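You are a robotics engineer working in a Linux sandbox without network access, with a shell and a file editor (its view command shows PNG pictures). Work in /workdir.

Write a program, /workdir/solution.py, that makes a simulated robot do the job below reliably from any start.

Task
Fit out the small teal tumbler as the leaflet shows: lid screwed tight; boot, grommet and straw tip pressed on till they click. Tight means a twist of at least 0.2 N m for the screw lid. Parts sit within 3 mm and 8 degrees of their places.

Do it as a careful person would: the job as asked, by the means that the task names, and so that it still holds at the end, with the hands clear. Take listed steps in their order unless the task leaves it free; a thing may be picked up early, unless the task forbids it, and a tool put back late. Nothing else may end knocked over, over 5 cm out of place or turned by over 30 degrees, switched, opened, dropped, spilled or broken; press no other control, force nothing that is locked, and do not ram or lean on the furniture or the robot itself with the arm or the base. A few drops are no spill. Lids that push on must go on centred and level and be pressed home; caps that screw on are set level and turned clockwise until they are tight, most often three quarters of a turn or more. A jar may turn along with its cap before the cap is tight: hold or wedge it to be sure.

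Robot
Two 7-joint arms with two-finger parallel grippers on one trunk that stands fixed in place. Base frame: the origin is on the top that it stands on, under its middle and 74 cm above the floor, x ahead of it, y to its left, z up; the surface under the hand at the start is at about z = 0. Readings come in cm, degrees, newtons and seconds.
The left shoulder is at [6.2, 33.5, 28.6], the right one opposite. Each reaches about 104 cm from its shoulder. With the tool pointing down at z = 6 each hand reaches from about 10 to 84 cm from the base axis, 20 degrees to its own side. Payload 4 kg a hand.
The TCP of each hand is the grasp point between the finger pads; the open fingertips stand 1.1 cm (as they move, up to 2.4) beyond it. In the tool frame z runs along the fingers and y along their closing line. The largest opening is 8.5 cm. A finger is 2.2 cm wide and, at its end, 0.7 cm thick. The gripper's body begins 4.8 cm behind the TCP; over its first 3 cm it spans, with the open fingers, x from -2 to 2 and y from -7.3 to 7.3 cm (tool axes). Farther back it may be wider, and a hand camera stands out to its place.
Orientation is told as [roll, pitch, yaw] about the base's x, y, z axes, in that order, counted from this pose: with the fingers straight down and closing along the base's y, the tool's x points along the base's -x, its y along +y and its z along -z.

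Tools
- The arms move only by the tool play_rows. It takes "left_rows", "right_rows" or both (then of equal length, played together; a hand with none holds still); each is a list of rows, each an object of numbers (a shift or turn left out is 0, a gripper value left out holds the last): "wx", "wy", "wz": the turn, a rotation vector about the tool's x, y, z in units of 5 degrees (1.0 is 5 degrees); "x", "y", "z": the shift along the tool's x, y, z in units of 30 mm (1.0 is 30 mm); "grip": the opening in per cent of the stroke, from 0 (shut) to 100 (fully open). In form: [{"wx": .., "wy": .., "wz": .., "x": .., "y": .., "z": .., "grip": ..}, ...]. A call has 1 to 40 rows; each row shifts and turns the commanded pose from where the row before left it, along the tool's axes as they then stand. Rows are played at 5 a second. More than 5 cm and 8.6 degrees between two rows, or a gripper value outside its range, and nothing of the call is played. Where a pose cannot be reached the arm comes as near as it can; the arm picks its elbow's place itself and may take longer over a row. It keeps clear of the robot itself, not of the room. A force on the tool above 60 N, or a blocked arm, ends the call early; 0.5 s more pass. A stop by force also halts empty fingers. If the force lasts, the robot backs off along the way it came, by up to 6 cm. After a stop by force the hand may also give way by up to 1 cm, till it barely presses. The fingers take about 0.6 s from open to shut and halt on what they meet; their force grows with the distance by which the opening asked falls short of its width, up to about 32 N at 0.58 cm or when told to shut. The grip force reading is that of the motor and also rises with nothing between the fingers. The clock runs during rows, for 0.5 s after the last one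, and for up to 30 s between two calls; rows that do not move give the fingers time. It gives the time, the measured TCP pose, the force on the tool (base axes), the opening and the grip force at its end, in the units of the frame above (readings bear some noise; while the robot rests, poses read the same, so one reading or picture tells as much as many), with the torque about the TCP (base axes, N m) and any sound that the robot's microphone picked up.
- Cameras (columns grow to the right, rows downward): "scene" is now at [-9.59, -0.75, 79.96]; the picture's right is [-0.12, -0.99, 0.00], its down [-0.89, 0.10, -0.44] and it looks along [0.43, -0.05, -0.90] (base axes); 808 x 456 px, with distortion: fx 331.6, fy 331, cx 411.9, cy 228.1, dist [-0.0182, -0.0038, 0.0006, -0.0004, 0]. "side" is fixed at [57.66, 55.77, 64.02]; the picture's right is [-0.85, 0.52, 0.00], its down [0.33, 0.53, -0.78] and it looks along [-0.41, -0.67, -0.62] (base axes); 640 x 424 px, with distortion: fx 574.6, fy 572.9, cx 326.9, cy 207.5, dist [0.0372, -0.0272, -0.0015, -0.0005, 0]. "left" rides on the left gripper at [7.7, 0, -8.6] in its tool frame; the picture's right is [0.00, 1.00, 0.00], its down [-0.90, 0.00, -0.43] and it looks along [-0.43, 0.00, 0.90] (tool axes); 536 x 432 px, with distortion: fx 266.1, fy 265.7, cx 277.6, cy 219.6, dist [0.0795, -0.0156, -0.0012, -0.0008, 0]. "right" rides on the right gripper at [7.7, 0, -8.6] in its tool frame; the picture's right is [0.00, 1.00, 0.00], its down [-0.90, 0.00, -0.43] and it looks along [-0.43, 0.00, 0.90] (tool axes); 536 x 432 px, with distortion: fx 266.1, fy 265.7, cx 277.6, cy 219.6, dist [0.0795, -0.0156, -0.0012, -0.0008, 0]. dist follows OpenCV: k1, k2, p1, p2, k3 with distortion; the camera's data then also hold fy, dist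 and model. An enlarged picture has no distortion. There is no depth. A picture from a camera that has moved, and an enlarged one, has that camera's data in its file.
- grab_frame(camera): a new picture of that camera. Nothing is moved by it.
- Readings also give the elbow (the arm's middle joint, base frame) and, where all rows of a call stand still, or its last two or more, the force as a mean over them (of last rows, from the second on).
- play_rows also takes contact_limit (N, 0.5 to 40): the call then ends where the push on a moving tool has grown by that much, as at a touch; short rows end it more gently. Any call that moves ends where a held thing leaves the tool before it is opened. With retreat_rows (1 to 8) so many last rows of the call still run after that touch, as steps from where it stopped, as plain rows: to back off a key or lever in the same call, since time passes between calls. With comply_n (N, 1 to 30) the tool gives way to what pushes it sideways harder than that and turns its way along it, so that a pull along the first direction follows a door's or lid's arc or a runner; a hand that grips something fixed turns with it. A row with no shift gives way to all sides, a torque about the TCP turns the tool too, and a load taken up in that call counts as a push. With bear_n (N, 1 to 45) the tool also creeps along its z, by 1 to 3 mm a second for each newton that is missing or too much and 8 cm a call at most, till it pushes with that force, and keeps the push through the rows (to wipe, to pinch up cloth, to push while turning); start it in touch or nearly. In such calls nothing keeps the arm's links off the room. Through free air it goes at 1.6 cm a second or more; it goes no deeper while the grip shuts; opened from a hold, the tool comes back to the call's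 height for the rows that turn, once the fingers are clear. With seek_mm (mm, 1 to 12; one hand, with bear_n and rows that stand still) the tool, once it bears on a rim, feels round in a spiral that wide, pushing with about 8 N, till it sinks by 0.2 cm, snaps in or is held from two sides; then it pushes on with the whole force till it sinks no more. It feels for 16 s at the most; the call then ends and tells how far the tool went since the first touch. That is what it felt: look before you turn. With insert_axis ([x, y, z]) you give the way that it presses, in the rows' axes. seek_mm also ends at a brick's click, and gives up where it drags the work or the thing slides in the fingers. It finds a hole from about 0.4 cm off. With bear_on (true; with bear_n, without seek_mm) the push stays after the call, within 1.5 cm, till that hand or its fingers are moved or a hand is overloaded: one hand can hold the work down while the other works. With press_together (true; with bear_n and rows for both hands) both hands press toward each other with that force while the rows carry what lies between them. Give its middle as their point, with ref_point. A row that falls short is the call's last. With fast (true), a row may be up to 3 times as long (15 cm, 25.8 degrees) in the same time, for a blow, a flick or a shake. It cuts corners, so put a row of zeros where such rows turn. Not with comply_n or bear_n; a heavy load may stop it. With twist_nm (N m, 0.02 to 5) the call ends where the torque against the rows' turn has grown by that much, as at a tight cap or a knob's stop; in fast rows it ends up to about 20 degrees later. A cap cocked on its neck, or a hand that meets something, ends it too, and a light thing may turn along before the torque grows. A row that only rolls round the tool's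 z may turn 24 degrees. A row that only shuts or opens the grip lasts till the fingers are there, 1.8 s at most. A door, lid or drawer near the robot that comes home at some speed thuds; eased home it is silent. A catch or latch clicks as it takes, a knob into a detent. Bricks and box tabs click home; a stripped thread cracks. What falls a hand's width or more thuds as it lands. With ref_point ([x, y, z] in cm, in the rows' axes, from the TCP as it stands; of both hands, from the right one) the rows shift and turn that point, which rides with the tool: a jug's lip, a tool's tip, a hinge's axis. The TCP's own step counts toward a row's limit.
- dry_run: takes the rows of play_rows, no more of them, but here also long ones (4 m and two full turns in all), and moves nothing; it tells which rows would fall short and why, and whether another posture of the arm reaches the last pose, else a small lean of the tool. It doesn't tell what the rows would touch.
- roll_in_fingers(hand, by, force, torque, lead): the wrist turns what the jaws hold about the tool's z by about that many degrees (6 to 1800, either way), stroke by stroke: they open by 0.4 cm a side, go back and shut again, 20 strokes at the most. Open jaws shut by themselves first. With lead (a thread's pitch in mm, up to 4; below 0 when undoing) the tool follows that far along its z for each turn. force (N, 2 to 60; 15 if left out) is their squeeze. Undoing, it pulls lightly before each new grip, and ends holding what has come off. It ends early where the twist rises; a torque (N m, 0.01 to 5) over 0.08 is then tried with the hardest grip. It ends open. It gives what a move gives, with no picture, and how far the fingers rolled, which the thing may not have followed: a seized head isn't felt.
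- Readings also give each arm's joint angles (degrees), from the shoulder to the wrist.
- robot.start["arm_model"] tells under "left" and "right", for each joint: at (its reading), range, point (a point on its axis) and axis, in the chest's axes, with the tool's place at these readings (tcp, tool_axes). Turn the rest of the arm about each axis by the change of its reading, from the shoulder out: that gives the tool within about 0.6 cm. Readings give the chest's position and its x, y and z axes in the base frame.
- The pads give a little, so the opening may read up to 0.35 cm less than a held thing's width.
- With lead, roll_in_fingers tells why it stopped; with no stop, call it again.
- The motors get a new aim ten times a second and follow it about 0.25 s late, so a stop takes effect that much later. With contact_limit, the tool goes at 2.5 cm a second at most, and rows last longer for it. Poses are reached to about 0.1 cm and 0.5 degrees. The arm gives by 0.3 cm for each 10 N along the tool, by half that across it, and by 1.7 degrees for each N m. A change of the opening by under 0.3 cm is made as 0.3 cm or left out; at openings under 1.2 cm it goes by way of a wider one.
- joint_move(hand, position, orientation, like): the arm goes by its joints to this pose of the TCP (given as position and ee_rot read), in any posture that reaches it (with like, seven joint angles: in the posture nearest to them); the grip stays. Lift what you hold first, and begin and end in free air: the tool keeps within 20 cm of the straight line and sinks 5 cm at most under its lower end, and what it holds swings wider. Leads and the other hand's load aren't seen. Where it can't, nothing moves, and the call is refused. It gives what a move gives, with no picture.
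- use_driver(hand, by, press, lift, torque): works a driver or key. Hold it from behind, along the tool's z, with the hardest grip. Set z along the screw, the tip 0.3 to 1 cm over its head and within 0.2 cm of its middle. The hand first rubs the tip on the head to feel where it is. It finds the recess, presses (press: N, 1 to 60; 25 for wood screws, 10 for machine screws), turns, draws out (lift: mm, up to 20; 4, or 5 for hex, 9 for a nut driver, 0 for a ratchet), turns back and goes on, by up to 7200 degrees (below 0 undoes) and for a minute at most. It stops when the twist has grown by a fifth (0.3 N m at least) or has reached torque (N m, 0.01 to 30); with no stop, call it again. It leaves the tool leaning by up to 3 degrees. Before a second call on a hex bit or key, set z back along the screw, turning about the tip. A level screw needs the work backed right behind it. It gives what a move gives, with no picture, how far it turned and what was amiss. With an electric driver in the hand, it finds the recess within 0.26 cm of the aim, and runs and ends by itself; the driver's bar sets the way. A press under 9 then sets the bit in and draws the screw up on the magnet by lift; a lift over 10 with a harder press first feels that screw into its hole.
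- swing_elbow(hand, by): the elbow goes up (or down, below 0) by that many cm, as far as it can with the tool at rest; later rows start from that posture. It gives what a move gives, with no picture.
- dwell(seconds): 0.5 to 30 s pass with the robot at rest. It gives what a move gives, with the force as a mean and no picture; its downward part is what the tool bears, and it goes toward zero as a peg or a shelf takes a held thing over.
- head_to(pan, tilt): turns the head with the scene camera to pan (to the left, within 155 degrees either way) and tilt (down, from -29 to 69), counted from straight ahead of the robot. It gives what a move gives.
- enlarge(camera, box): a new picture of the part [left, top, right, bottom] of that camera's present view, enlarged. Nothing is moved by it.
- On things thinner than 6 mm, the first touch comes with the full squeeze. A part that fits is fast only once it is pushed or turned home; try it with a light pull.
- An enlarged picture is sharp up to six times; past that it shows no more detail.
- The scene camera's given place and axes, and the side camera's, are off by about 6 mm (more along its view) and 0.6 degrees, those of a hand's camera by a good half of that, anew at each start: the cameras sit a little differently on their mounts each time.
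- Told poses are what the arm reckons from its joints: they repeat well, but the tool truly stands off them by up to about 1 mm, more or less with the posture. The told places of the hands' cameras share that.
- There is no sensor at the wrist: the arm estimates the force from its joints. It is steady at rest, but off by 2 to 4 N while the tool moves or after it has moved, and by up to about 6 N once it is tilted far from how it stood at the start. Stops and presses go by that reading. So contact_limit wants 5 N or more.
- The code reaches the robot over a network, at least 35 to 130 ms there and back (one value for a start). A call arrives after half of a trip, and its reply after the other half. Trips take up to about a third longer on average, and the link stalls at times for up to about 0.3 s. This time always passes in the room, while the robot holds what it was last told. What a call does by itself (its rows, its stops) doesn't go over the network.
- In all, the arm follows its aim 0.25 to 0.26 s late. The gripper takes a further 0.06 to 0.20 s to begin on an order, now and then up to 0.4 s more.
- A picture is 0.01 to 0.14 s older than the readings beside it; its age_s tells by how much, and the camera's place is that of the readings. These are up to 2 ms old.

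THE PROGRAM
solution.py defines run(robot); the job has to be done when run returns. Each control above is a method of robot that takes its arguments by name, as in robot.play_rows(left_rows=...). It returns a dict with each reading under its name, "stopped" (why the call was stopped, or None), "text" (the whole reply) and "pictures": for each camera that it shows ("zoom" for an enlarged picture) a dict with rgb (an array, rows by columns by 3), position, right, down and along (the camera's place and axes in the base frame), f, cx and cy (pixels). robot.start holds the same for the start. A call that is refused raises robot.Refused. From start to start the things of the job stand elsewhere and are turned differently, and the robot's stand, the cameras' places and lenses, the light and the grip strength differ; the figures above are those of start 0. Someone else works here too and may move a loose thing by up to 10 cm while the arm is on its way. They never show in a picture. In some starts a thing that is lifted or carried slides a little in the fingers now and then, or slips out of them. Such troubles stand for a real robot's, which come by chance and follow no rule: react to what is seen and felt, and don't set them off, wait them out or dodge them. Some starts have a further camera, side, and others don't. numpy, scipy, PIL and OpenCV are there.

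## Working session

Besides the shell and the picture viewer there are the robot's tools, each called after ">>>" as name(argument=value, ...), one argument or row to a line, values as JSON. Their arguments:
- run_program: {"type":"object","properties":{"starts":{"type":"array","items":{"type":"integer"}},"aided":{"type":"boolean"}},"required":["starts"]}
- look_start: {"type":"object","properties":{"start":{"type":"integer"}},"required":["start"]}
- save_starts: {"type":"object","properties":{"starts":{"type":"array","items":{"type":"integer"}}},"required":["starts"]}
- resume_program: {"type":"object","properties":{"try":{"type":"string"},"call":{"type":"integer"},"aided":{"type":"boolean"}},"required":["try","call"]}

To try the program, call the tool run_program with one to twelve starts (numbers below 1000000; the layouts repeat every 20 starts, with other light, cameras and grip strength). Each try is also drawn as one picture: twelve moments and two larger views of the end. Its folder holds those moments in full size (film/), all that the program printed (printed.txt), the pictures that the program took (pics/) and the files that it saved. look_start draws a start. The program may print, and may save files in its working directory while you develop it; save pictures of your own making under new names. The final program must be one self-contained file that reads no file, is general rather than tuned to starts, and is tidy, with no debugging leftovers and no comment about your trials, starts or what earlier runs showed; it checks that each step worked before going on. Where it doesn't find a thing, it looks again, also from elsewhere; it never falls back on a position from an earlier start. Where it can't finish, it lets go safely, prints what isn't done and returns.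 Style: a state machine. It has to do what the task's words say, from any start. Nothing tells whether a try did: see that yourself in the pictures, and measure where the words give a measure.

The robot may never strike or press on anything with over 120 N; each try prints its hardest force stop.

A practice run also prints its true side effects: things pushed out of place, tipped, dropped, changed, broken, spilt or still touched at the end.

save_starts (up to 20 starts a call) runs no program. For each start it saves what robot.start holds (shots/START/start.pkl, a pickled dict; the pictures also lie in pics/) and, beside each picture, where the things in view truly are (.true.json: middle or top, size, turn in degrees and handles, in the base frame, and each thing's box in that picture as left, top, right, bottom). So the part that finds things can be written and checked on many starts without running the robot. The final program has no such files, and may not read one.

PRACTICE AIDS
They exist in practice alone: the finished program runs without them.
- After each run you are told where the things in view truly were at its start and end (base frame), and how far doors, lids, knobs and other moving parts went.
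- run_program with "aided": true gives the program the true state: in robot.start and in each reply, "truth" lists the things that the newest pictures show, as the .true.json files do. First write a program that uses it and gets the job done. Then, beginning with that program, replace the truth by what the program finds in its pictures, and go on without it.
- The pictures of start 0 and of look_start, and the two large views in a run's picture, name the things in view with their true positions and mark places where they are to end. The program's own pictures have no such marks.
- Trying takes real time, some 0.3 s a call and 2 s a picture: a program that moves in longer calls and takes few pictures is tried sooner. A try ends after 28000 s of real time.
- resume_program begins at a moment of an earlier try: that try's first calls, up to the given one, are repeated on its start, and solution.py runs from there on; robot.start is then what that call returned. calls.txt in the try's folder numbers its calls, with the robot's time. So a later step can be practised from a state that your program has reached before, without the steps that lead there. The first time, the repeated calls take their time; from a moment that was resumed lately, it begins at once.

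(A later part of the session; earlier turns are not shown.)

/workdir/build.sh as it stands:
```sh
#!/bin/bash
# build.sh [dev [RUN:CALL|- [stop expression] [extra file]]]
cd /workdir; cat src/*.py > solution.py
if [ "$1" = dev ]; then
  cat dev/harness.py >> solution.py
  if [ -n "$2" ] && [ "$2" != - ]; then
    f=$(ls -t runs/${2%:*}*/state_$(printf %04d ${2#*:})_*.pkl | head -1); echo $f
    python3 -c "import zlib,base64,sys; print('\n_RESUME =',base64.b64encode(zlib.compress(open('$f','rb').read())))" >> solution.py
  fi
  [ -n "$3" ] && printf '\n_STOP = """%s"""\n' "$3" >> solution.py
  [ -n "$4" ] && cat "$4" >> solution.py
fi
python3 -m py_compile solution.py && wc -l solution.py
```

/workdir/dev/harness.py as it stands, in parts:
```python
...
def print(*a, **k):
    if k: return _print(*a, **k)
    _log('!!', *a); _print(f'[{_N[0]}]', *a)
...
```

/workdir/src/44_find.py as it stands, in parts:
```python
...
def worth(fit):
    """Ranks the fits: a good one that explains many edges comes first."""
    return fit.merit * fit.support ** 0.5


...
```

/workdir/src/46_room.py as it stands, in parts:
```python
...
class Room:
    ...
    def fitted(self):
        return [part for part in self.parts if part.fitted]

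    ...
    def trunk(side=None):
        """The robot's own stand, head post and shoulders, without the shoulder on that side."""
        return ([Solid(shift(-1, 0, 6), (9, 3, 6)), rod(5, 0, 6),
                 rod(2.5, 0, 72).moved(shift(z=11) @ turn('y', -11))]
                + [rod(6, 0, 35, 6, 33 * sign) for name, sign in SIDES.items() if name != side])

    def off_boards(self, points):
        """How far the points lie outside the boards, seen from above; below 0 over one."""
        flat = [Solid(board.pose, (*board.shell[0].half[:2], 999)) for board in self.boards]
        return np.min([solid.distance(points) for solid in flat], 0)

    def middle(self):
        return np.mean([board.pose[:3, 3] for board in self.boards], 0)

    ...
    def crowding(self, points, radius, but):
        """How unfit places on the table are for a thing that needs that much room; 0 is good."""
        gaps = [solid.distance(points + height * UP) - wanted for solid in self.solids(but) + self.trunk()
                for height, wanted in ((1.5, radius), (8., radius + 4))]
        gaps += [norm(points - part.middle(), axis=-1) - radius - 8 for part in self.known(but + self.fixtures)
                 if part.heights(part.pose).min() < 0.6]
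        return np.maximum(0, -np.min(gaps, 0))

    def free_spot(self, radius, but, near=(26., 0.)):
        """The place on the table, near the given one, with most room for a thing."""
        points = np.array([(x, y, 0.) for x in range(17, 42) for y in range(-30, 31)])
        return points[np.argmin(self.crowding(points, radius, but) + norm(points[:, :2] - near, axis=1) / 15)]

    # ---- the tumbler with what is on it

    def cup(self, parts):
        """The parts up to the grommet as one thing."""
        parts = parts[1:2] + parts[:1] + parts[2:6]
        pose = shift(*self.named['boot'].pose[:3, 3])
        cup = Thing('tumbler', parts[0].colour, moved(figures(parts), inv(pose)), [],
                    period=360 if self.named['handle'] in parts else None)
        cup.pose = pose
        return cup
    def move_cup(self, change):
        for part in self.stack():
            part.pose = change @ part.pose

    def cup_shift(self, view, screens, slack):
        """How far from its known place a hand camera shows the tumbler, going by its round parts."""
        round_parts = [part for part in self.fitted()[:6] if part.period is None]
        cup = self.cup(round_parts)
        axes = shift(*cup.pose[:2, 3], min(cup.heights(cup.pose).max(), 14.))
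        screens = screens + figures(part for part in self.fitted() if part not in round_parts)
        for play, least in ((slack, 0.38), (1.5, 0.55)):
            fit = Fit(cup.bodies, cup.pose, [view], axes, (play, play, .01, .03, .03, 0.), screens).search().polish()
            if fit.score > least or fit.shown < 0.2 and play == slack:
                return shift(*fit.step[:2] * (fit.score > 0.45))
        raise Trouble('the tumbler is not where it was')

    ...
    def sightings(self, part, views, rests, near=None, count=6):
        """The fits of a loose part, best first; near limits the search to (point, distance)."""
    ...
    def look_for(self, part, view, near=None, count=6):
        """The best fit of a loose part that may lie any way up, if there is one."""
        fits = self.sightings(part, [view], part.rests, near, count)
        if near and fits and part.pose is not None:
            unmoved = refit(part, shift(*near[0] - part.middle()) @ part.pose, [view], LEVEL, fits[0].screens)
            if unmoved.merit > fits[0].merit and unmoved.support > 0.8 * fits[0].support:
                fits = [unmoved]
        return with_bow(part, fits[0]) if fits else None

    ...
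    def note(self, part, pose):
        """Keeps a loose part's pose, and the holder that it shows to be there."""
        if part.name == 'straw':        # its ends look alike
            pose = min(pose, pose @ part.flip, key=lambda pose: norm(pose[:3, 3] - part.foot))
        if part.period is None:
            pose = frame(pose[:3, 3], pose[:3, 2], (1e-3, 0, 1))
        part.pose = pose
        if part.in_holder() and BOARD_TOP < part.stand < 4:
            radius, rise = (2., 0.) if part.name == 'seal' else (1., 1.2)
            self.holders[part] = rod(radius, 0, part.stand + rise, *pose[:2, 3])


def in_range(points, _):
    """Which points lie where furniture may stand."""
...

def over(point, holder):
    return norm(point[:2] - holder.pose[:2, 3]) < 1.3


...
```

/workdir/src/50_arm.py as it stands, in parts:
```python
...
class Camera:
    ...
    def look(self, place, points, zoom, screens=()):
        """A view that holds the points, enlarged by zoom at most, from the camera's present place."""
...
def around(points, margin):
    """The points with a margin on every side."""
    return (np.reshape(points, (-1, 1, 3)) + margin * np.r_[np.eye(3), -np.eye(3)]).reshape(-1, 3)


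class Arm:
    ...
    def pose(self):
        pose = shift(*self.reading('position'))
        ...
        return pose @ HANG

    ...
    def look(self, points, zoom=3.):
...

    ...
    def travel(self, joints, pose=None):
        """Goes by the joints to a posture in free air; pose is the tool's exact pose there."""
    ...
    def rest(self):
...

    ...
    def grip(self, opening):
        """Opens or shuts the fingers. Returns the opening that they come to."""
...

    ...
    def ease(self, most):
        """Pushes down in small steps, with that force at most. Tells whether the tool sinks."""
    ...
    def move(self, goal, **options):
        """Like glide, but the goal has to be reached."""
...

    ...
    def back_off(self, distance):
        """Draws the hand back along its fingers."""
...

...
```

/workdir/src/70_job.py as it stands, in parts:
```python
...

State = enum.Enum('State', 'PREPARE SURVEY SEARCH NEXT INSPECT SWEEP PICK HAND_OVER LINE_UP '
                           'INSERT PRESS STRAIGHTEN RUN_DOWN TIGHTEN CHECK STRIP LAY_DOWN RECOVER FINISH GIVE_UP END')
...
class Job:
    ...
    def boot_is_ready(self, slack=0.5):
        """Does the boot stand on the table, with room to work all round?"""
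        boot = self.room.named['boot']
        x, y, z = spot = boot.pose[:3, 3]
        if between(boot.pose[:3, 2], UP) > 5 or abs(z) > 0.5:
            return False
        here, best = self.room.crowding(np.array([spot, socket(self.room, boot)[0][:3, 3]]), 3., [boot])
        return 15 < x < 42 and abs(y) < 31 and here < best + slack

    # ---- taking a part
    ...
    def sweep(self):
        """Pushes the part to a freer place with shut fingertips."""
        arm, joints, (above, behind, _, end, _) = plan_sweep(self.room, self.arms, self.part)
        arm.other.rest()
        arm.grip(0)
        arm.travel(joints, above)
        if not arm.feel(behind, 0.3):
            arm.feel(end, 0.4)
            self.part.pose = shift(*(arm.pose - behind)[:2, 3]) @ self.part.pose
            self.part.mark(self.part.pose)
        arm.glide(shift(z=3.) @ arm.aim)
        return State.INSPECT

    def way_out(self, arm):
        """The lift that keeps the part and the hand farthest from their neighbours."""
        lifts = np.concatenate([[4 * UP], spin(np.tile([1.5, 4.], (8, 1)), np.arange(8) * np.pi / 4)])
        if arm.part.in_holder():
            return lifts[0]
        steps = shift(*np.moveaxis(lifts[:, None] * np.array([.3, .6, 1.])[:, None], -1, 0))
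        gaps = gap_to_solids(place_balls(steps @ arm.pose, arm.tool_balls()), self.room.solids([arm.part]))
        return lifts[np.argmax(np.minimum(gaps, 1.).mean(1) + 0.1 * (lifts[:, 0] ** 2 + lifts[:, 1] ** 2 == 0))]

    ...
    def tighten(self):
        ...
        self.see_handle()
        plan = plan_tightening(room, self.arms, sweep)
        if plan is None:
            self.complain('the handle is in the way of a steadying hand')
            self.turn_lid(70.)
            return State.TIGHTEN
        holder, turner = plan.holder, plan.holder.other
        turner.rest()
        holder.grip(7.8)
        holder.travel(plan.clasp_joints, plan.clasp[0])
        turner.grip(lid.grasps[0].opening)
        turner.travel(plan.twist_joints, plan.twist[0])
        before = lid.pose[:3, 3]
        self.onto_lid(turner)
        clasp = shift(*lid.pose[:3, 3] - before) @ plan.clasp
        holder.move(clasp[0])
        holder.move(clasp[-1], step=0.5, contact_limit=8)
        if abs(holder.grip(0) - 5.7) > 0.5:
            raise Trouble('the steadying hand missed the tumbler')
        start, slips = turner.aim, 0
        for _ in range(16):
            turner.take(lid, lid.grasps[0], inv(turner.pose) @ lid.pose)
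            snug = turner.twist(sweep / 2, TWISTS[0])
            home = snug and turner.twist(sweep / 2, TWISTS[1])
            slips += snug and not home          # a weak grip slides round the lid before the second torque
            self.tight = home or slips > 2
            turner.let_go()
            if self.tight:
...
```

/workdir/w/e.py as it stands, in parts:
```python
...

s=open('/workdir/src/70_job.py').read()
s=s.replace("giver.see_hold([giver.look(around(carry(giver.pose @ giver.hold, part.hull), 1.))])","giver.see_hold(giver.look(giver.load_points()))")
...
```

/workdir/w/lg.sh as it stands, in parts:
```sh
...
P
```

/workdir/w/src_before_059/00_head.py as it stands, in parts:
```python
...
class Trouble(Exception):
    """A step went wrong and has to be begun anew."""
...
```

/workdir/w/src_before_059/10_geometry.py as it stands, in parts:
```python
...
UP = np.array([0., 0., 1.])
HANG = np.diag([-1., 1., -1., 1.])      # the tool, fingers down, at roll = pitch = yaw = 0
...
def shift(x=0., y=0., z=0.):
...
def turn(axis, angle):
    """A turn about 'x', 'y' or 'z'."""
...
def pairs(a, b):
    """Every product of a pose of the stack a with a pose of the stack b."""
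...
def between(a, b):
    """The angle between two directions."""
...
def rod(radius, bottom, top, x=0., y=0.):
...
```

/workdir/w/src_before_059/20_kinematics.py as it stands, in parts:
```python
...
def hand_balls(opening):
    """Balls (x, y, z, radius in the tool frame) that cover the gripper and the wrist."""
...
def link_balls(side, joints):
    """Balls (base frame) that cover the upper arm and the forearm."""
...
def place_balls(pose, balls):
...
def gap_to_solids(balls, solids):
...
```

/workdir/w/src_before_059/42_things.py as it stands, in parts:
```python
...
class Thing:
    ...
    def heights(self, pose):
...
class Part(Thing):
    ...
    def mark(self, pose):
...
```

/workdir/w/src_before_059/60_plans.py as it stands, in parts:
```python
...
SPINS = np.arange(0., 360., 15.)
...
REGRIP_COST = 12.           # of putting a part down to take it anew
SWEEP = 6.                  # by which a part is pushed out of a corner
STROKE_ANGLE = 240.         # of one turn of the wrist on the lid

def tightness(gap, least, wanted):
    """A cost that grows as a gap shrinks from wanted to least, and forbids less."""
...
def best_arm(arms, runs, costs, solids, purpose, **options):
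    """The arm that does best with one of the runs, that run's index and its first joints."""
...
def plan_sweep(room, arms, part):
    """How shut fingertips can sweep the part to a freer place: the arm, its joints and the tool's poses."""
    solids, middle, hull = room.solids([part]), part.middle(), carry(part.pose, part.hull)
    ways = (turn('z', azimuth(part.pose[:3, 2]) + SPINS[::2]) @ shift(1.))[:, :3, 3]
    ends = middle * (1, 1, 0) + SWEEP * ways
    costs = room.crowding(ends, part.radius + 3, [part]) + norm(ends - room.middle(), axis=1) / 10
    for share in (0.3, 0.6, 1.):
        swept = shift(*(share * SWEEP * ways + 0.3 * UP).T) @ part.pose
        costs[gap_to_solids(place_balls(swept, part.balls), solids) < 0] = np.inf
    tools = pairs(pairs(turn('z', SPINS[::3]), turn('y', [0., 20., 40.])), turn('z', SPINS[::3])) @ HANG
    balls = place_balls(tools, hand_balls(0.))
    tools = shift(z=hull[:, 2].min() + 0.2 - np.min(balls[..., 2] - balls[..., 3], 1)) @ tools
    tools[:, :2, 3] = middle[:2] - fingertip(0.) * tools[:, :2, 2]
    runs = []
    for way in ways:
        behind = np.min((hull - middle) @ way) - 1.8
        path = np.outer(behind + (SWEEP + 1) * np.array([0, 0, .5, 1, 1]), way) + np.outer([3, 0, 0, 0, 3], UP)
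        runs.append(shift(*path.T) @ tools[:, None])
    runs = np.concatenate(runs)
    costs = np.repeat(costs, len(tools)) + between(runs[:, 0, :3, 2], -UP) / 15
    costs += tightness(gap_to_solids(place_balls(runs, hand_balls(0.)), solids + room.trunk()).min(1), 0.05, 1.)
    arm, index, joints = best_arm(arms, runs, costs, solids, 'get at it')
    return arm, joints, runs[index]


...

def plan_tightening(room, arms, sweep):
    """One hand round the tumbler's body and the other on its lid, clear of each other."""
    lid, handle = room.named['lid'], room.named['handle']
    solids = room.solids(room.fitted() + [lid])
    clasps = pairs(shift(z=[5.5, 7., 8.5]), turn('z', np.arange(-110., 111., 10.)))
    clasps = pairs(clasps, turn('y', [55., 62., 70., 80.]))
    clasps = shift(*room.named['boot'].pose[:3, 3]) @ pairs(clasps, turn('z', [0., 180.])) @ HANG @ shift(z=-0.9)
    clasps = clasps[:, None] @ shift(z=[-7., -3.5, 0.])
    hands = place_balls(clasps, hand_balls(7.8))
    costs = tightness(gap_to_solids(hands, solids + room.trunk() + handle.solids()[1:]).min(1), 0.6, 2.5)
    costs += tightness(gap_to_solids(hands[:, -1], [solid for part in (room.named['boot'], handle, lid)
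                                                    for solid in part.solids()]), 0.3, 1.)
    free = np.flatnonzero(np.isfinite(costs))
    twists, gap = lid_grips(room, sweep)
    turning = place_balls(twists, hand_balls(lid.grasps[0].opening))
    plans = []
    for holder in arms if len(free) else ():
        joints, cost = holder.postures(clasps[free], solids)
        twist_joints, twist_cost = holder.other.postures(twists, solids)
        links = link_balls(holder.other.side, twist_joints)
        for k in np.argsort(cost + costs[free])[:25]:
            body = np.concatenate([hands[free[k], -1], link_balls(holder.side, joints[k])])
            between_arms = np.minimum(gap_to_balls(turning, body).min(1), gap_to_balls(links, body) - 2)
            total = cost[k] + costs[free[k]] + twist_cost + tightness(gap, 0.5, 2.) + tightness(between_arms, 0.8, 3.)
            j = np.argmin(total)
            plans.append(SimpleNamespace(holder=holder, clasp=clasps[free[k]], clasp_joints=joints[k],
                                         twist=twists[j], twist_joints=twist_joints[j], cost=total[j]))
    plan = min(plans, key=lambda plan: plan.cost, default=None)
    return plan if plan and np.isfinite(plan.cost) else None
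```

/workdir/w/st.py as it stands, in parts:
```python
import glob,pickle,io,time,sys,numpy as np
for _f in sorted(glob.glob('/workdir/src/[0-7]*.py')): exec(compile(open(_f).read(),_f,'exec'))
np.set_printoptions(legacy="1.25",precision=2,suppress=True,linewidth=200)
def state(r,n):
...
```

```bash
cd /workdir && cp -r src w/src_final_088 && python3 - <<'E'
def ed(f,a,b):
    p='/workdir/src/'+f; s=open(p).read(); assert s.count(a)==1,(f,a,s.count(a)); open(p,'w').write(s.replace(a,b))
ed('46_room.py','''                 if part.heights(part.pose).min() < 0.6]
''','''                 if part.heights(part.pose).min() < 0.6 or self.off_boards(part.middle()) > 0]
''')
ed('46_room.py','''        fits = self.sightings(part, [view], part.rests, near, count)
        if near and fits''','''        fits = self.sightings(part, [view], part.rests, near, count)
        if part.name == 'straw':        # one that stands is easily taken for one that lies farther off
            fits.sort(key=lambda fit: worth(fit) * (1.25 if abs(fit.pose[2, 2]) > 0.99 else 1.), reverse=True)
        if near and fits''')
ed('46_room.py','''            self.holders[part] = rod(radius, 0, part.stand + rise, *pose[:2, 3])
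''','''            self.holders[part] = rod(radius, 0, part.stand + rise, *pose[:2, 3])
            if not part.foot.any():
                part.mark(pose)
''')
ed('46_room.py','''    # ---- the tumbler with what is on it
''','''    def blocked(self, parts, ways):
        """Along which of the ways the parts, slid over the table, would meet something."""
        balls = np.concatenate([place_balls(part.pose, part.balls) for part in parts])
        slides = shift(*np.moveaxis(np.multiply.outer([.3, .6, 1.], ways) + 0.3 * UP, -1, 0))
        return gap_to_solids(place_balls(slides, balls), self.solids(parts)).min(0) < 0

    # ---- the tumbler with what is on it
''')
ed('46_room.py','''    def cup_shift(self''','''    def cup_shields(self, part):
        """Does the tumbler stand so close to the part that it may be in a hand's way?"""
        tumbler = self.named['tumbler']
        return tumbler.fitted and norm((part.middle() - tumbler.middle())[:2]) < 15

    def cup_shift(self''')
ed('46_room.py','''def over(point, holder):''','''def handy(points):
    """Which places on the table both hands reach with ease."""
    return (points[..., 0] > 15) & (points[..., 0] < 42) & (np.abs(points[..., 1]) < 31)


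def over(point, holder):''')
ed('60_plans.py','''SWEEP = 6.                  # by which a part is pushed out of a corner
''','''SWEEP = 6.                  # by which a part is pushed out of a corner, or the tumbler away from it
CLASP_OPENING = 7.8         # of a hand that comes round the tumbler's body
''')
ed('60_plans.py','''    for share in (0.3, 0.6, 1.):
        swept = shift(*(share * SWEEP * ways + 0.3 * UP).T) @ part.pose
        costs[gap_to_solids(place_balls(swept, part.balls), solids) < 0] = np.inf
''','''    costs[room.blocked([part], SWEEP * ways)] = np.inf
''')
ed('60_plans.py','''def plan_tightening(room, arms, sweep):
    """One hand round the tumbler's body and the other on its lid, clear of each other."""
    lid, handle = room.named['lid'], room.named['handle']
    solids = room.solids(room.fitted() + [lid])
    clasps = pairs(shift(z=[5.5, 7., 8.5]), turn('z', np.arange(-110., 111., 10.)))
    clasps = pairs(clasps, turn('y', [55., 62., 70., 80.]))
    clasps = shift(*room.named['boot'].pose[:3, 3]) @ pairs(clasps, turn('z', [0., 180.])) @ HANG @ shift(z=-0.9)
    clasps = clasps[:, None] @ shift(z=[-7., -3.5, 0.])
    hands = place_balls(clasps, hand_balls(7.8))
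    costs = tightness(gap_to_solids(hands, solids + room.trunk() + handle.solids()[1:]).min(1), 0.6, 2.5)
    costs += tightness(gap_to_solids(hands[:, -1], [solid for part in (room.named['boot'], handle, lid)
                                                    for solid in part.solids()]), 0.3, 1.)
    free = np.flatnonzero(np.isfinite(costs))
''','''def body_clasps(room):
    """Runs of tool poses that come round the tumbler's body from the side, and their costs."""
    stack, handle = room.stack(), room.named['handle']
    tools = pairs(shift(z=[5.5, 7., 8.5]), turn('z', np.arange(-110., 111., 10.)))
    tools = pairs(pairs(tools, turn('y', [55., 62., 70., 80.])), turn('z', [0., 180.])) @ HANG @ shift(z=-0.9)
    runs = shift(*room.named['boot'].pose[:3, 3]) @ tools[:, None] @ shift(z=[-7., -3.5, 0.])
    hands = place_balls(runs, hand_balls(CLASP_OPENING))
    bow = handle.solids()[1:] if handle in stack else []
    fittings = [solid for part in stack if part.name != 'tumbler' for solid in part.solids()]
    costs = tightness(gap_to_solids(hands, room.solids(stack) + room.trunk() + bow).min(1), 0.6, 2.5)
    return runs, costs + tightness(gap_to_solids(hands[:, -1], fittings), 0.3, 1.)


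def plan_shift(room, arms, part):
    """How a hand can slide the tumbler away from the part: the arm, its joints, its clasp and the way."""
    stack = room.stack()
    ways = (turn('z', SPINS[::2]) @ shift(SWEEP))[:, :3, 3]
    ends = room.named['boot'].pose[:3, 3] + ways
    costs = room.crowding(ends, 4.5, stack) - norm(ends - part.middle(), axis=1) / 2
    costs[room.blocked(stack, ways) | ~handy(ends)] = np.inf
    clasps, clasp_costs = body_clasps(room)
    runs = np.concatenate([np.concatenate([clasps, shift(*way) @ clasps[:, ::-1]], 1) for way in ways])
    gap = gap_to_solids(place_balls(runs[:, 3::2], hand_balls(CLASP_OPENING)), room.solids(stack) + room.trunk())
    costs = np.add.outer(costs, clasp_costs).ravel() + tightness(gap.min(1), 0.6, 2.5)
    arm, index, joints = best_arm(arms, runs, costs, room.solids(stack), 'move the tumbler aside')
    return arm, joints, runs[index, :3], ways[index // len(clasps)]


def plan_tightening(room, arms, sweep):
    """One hand round the tumbler's body and the other on its lid, clear of each other."""
    lid, solids = room.named['lid'], room.solids(room.stack())
    clasps, costs = body_clasps(room)
    free = np.flatnonzero(np.isfinite(costs))
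''')
ed('60_plans.py','''            body = np.concatenate([hands[free[k], -1], link_balls(holder.side, joints[k])])
''','''            hand = place_balls(clasps[free[k], -1], hand_balls(CLASP_OPENING))
            body = np.concatenate([hand, link_balls(holder.side, joints[k])])
''')
ed('70_job.py',"""'PREPARE SURVEY SEARCH NEXT INSPECT SWEEP PICK HAND_OVER LINE_UP '""","""'PREPARE SURVEY SEARCH NEXT INSPECT SWEEP MAKE_ROOM PICK HAND_OVER LINE_UP '""")
ed('70_job.py','''        x, y, z = spot = boot.pose[:3, 3]
        if between(boot.pose[:3, 2], UP) > 5 or abs(z) > 0.5:
''','''        spot = boot.pose[:3, 3]
        if between(boot.pose[:3, 2], UP) > 5 or abs(spot[2]) > 0.5:
''')
ed('70_job.py','''        return 15 < x < 42 and abs(y) < 31 and here < best + slack
''','''        return bool(handy(spot) and here < best + slack)
''')
ed('70_job.py','''        arm, joints, (above, behind, _, end, _) = plan_sweep(self.room, self.arms, self.part)
''','''        try:
            arm, joints, (above, behind, _, end, _) = plan_sweep(self.room, self.arms, self.part)
        except Trouble:
            if self.room.cup_shields(self.part):
                return State.MAKE_ROOM
            raise
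''')
ed('70_job.py','''    def way_out(self, arm):
''','''    def make_room(self):
        """Slides the tumbler, a hair above the table, away from the part that it shields."""
        room = self.room
        arm, joints, clasp, way = plan_shift(room, self.arms, self.part)
        arm.other.rest()
        arm.grip(CLASP_OPENING)
        arm.travel(joints, clasp[0])
        aside = room.cup_shift(arm.look(around(room.named['tumbler'].middle(), 7.)), [], 0.6)
        self.clasp_cup(arm, aside @ clasp)
        for step in (0.3 * UP, way, -0.3 * UP):
            arm.move(shift(*step) @ arm.aim, step=0.5, contact_limit=12)
        room.move_cup(shift(*way) @ aside)
        arm.grip(CLASP_OPENING)
        arm.back_off(7)
        return State.SURVEY

    @staticmethod
    def clasp_cup(arm, clasp):
        """Goes through a run of poses round the tumbler's body, and shuts the fingers on it."""
        arm.move(clasp[0])
        arm.move(clasp[-1], step=0.5, contact_limit=8)
        if abs(arm.grip(0) - 5.7) > 0.5:
            raise Trouble(f'the {arm.side} hand missed the tumbler')

    def way_out(self, arm):
''')
ed('70_job.py','''        clasp = shift(*lid.pose[:3, 3] - before) @ plan.clasp
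        holder.move(clasp[0])
        holder.move(clasp[-1], step=0.5, contact_limit=8)
        if abs(holder.grip(0) - 5.7) > 0.5:
            raise Trouble('the steadying hand missed the tumbler')
''','''        self.clasp_cup(holder, shift(*lid.pose[:3, 3] - before) @ plan.clasp)
''')
p='/workdir/src/70_job.py'; s=open(p).read(); print(s.count('grip(7.8)')); open(p,'w').write(s.replace('grip(7.8)','grip(CLASP_OPENING)'))
E
cat > w/g5.py <<'E'
exec(open('/workdir/w/st.py').read())
job=state('091',34); room=job.room; boot=room.named['boot']
print('spot',room.free_spot(4.5,[boot]),'ready',job.boot_is_ready())
job=state('091',253); room=job.room; g=room.named['grommet']
t=time.time(); arm,q,cl,way=plan_shift(room,job.arms,g); print(time.time()-t,arm.side,q,cl[:,:3,3],cl[0,:3,2],way)
job=state('091',213); t=time.time(); p=plan_tightening(job.room,job.arms,48.); print(time.time()-t,p.holder.side,p.cost,p.clasp_joints)
E
python3 w/g5.py; sed 's#/workdir/src/#/workdir/w/src_final_088/#' w/st.py > w/st_old.py; python3 - <<'E'
exec(open('/workdir/w/st_old.py').read())
job=state('091',213); p=plan_tightening(job.room,job.arms,48.); print('old',p.holder.side,p.cost,p.clasp_joints)
E
grep -n -B1 "^== pick grommet" runs/091_start10004/log.txt | head -3; sed -n 250,256p runs/091_start10004/calls.txt
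```

```text
2
spot [31. -5.  0.] ready False
2.0396437644958496 left [ 20.4   53.6  -18.75  87.41 -35.29  71.83 -44.44] [[ 29.65  -7.44  13.03]
 [ 27.17  -8.88  11.02]
 [ 24.69 -10.31   9.02]] [-0.71 -0.41 -0.57] [-5.2  3.   0. ]
0.27671003341674805 left 0.6429714616517516 [ 20.79  56.74 -18.03  87.42 -35.4   69.61 -42.09]
old left 0.6429714616517516 [ 20.79  56.74 -18.03  87.42 -35.4   69.61 -42.09]
487-   after inspect cpu 4.1: grommet at [ 25.72 -19.8    0.77] err [ 0.02  0.1  -0.03] tilt 0.0/0 age 0
488:== pick grommet [253]
--
250 424.8 s joint_move
251 425.6 s play_rows
252 425.8 s enlarge
253 427.9 s enlarge
254 432.2 s play_rows
255 433.0 s play_rows
256 435.6 s joint_move
```

```bash
cd /workdir && touch runs/091_start10004/state_0253_pick.pkl && ./build.sh dev 091:253
```

```text
runs/091_start10004/state_0253_pick.pkl
2814 solution.py
```

>>> resume_program(
  try="091_start10004",
  call=253,
  aided=true,
)

```text
start 10004: the program ran to its end; ended at 766 s after 205 calls; force stops 0; side effects: none; picture: runs/093_start10004/film.png
truly, at the start (base frame, cm): silicone boot middle [24.0, -10.6, 1.3], turned -70.0 degrees; ring handle middle [23.5, 5.2, 5.9], turned -87.0 degrees; seal ring middle [23.5, 15.1, 2.9], turned -87.0 degrees; drinking straw middle [34.9, -33.8, 9.1], turned -85.0 degrees; daisy topper middle [23.6, -30.3, 3.2], turned -85.0 degrees; small teal tumbler middle [32.6, 11.7, 4.6], turned -78.0 degrees; screw lid middle [31.8, -19.7, 2.4], turned 68.0 degrees; straw grommet middle [25.7, -19.9, 0.8], turned -159.0 degrees; straw tip middle [24.0, -35.8, 3.9], turned -85.0 degrees; tumbler leaflet middle [53.2, -10.1, 13.3], turned -91.0 degrees; lid parts board middle [29.6, -29.8, 1.7], turned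 -85.0 degrees; cup parts board middle [29.3, 9.1, 4.6], turned -87.0 degrees; mica tub middle [61.5, -72.0, 3.5], turned -74.0 degrees
truly, at the end (base frame, cm): silicone boot middle [18.9, -7.9, 1.3], turned -114.0 degrees; ring handle middle [17.7, -8.6, 8.4], turned -151.0 degrees; seal ring middle [19.0, -7.9, 12.9], turned -161.0 degrees; drinking straw middle [19.0, -7.8, 10.1], turned 25.0 degrees; daisy topper middle [18.9, -7.9, 15.3], turned -91.0 degrees; small teal tumbler middle [18.9, -7.9, 6.8], turned 179.0 degrees; screw lid middle [18.9, -7.9, 12.8], turned -141.0 degrees; straw grommet middle [18.9, -7.9, 14.0], turned -178.0 degrees; straw tip middle [18.9, -7.9, 19.3], turned -118.0 degrees
[253] grommet: no hand can take it where it lies
[458] The tumbler is fitted out.
cpu 39
```

```bash
cd /workdir && w/lg.sh 093 253 305 v | grep -v -E "settled|survey 0|<genexpr>|enlarge scene" | cut -c1-190 | head -42
```

```text
  256 l grip7.8 t=437.7 p=[34.01,44.91,47.01] r=[0.3,0.2,179.9] F=[-0.2,-1.0,-0.3] w=7.8 T[25.7,-19.9,0.8]/0 T[24.0,-10.7,6.8]/0
  260 enlarge left [139,100,383,297]
     fit cup_shift score 0.52 shown 0.70 step [0.3 0.2 -0.] [-0.01 -0. -0.]
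  261 l n2 t=446.5 p=[29.95,-7.26,13.06] r=[0.0,-54.8,-150.3] F=[-0.4,-1.8,1.2] w=7.8 T[25.7,-19.9,0.8]/0 T[24.0,-10.7,6.8]/0
  262 l n16 t=450.3 p=[24.98,-10.14,9.0] r=[0.0,-54.8,-150.2] F=[0.8,-1.5,1.4] w=7.8 T[25.7,-19.9,0.8]/0 T[24.0,-10.7,6.8]/0 {c 8}
  263 l grip0.0 t=452.0 p=[25.02,-10.15,9.03] r=[0.0,-54.9,-150.2] F=[0.4,-1.5,1.9] w=5.8 T[25.7,-19.9,0.8]/0 T[24.0,-10.7,6.8]/0
  264 l n2 t=453.1 p=[24.95,-10.08,9.26] r=[0.0,-54.8,-150.2] F=[0.3,-1.4,-0.4] w=5.8 T[25.7,-19.9,0.8]/0 T[24.0,-10.7,7.0]/0 {c 12}
   MOVED silicone boot [24.0,-10.7,1.5] [18.9,-7.7,1.5] 0
   MOVED ring handle [22.7,-11.3,8.6] [17.6,-8.3,8.7] 0
   MOVED seal ring [24.0,-10.6,13.1] [18.9,-7.6,13.2] 0
   MOVED small teal tumbler [24.0,-10.7,7.0] [18.9,-7.7,7.0] 0
   MOVED screw lid [24.0,-10.7,13.0] [18.8,-7.7,13.1] 0
  265 l n13 t=456.3 p=[19.8,-7.13,9.28] r=[0.1,-54.8,-150.3] F=[-0.8,-1.5,-0.1] w=5.8 T[25.7,-19.9,0.8]/0 T[18.9,-7.7,7.0]/0 {c 12}
  266 l n2 t=457.3 p=[19.83,-7.13,9.05] r=[0.0,-54.8,-150.2] F=[-0.5,-1.2,1.3] w=5.8 T[25.7,-19.9,0.8]/0 T[18.9,-7.7,6.8]/0 {c 12}
  267 l grip7.8 t=458.5 p=[19.82,-7.1,8.95] r=[0.0,-54.9,-150.2] F=[-0.9,-1.4,2.1] w=7.83 T[25.7,-19.9,0.8]/0 T[18.9,-7.7,6.8]/0
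  268 l n6 t=460.4 p=[24.85,-4.24,13.01] r=[0.0,-54.8,-150.2] F=[-0.6,-1.7,1.0] w=7.83 T[25.7,-19.9,0.8]/0 T[18.9,-7.7,6.8]/0
   after make_room cpu 2.4: grommet at [25.72 -19.8 0.77] err [0.02 0.1 -0.03] tilt 0.0/0
== survey grommet [268]
  272 head_to
  273 grab_frame scene
  275 enlarge left [350,75,535,223]
  276 enlarge right [109,73,294,222]
== inspect grommet [278]
  281 r grip8.5 t=484.7 p=[24.9,-19.48,10.82] r=[-0.1,0.1,-60.0] F=[-1.2,-0.2,0.8] w=8.53 T[25.7,-19.9,0.8]/0 T[18.9,-7.7,6.8]/0
  282 enlarge right [147,102,388,296]
     fit look_for:grommet score 0.80 shown 1.00 step [0.7 -0.06 -1.2] [-0. 0.01 -0.]
     look_for 0.72 grommet at [25.74 -19.78 0.77] err [0.04 0.12 -0.03] tilt 0.0/0
  283 enlarge right [240,175,329,247]
     fit look_for:grommet score 0.84 shown 1.00 step [0. 0.01 0.05] [-0.21 -0.15 -0.03]
     look_for 0.75 grommet at [25.74 -19.77 0.82] err [0.04 0.13 0.02] tilt 0.3/0
   after inspect cpu 3.5: grommet at [25.75 -19.78 0.77] err [0.05 0.12 -0.03] tilt 0.0/0
== pick grommet [283]
  286 l grip3.5 t=494.9 p=[34.0,44.97,46.95] r=[0.2,-0.1,179.8] F=[-0.3,-1.3,-0.6] w=3.51 T[25.7,-19.9,0.8]/0 T[18.9,-7.7,6.8]/0
  291 enlarge left [188,164,366,307]
     fit pick:grommet score 0.79 shown 0.77 step [0.01 -0.25 -0.] [-0. -0. -0.]
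  292 l n2 t=506.1 p=[25.69,-19.59,5.33] r=[0.1,0.0,102.9] F=[-0.8,-0.2,0.7] w=3.51 T[25.7,-19.9,0.8]/0 T[18.9,-7.7,6.8]/0
  293 l n6 t=508.0 p=[25.67,-19.61,3.14] r=[0.1,0.0,102.8] F=[-0.9,-1.5,0.9] w=3.51 T[25.7,-19.9,0.8]/0 T[18.9,-7.7,6.8]/0 {c 7}
  294 l grip0.0 t=509.0 p=[25.67,-19.6,3.13] r=[0.1,0.0,102.9] F=[-0.8,-1.4,1.0] w=1.39 T[25.7,-19.9,0.8]/0 T[18.9,-7.7,6.8]/0
  295 l n10 t=511.6 p=[25.66,-18.13,7.17] r=[0.1,0.0,102.8] F=[-0.3,-0.4,-1.0] w=1.39 T[25.7,-18.4,4.8]/0 T[18.9,-7.7,6.8]/0 {c 15}
   after pick cpu 0.8: grommet at [25.75 -18.55 4.8] err [0.05 -0.15 -0.] tilt 0.0/0
== line_up grommet [295]
  298 l n2 t=515.5 p=[18.93,-7.34,21.39] r=[0.3,0.1,90.2] F=[0.2,-0.8,-0.8] w=1.39 T[18.9,-7.6,19.0]/0 T[18.9,-7.7,6.8]/0
```

```bash
cd /workdir && ./build.sh && python3 w/lint.py; awk 'length>120' solution.py | head; cp solution.py w/final_094.py; diff w/final_088.py solution.py | grep -c '^[<>]'
```

```text
2688 solution.py
unused arg hides eye 253
unused arg outline eye 268
121
```

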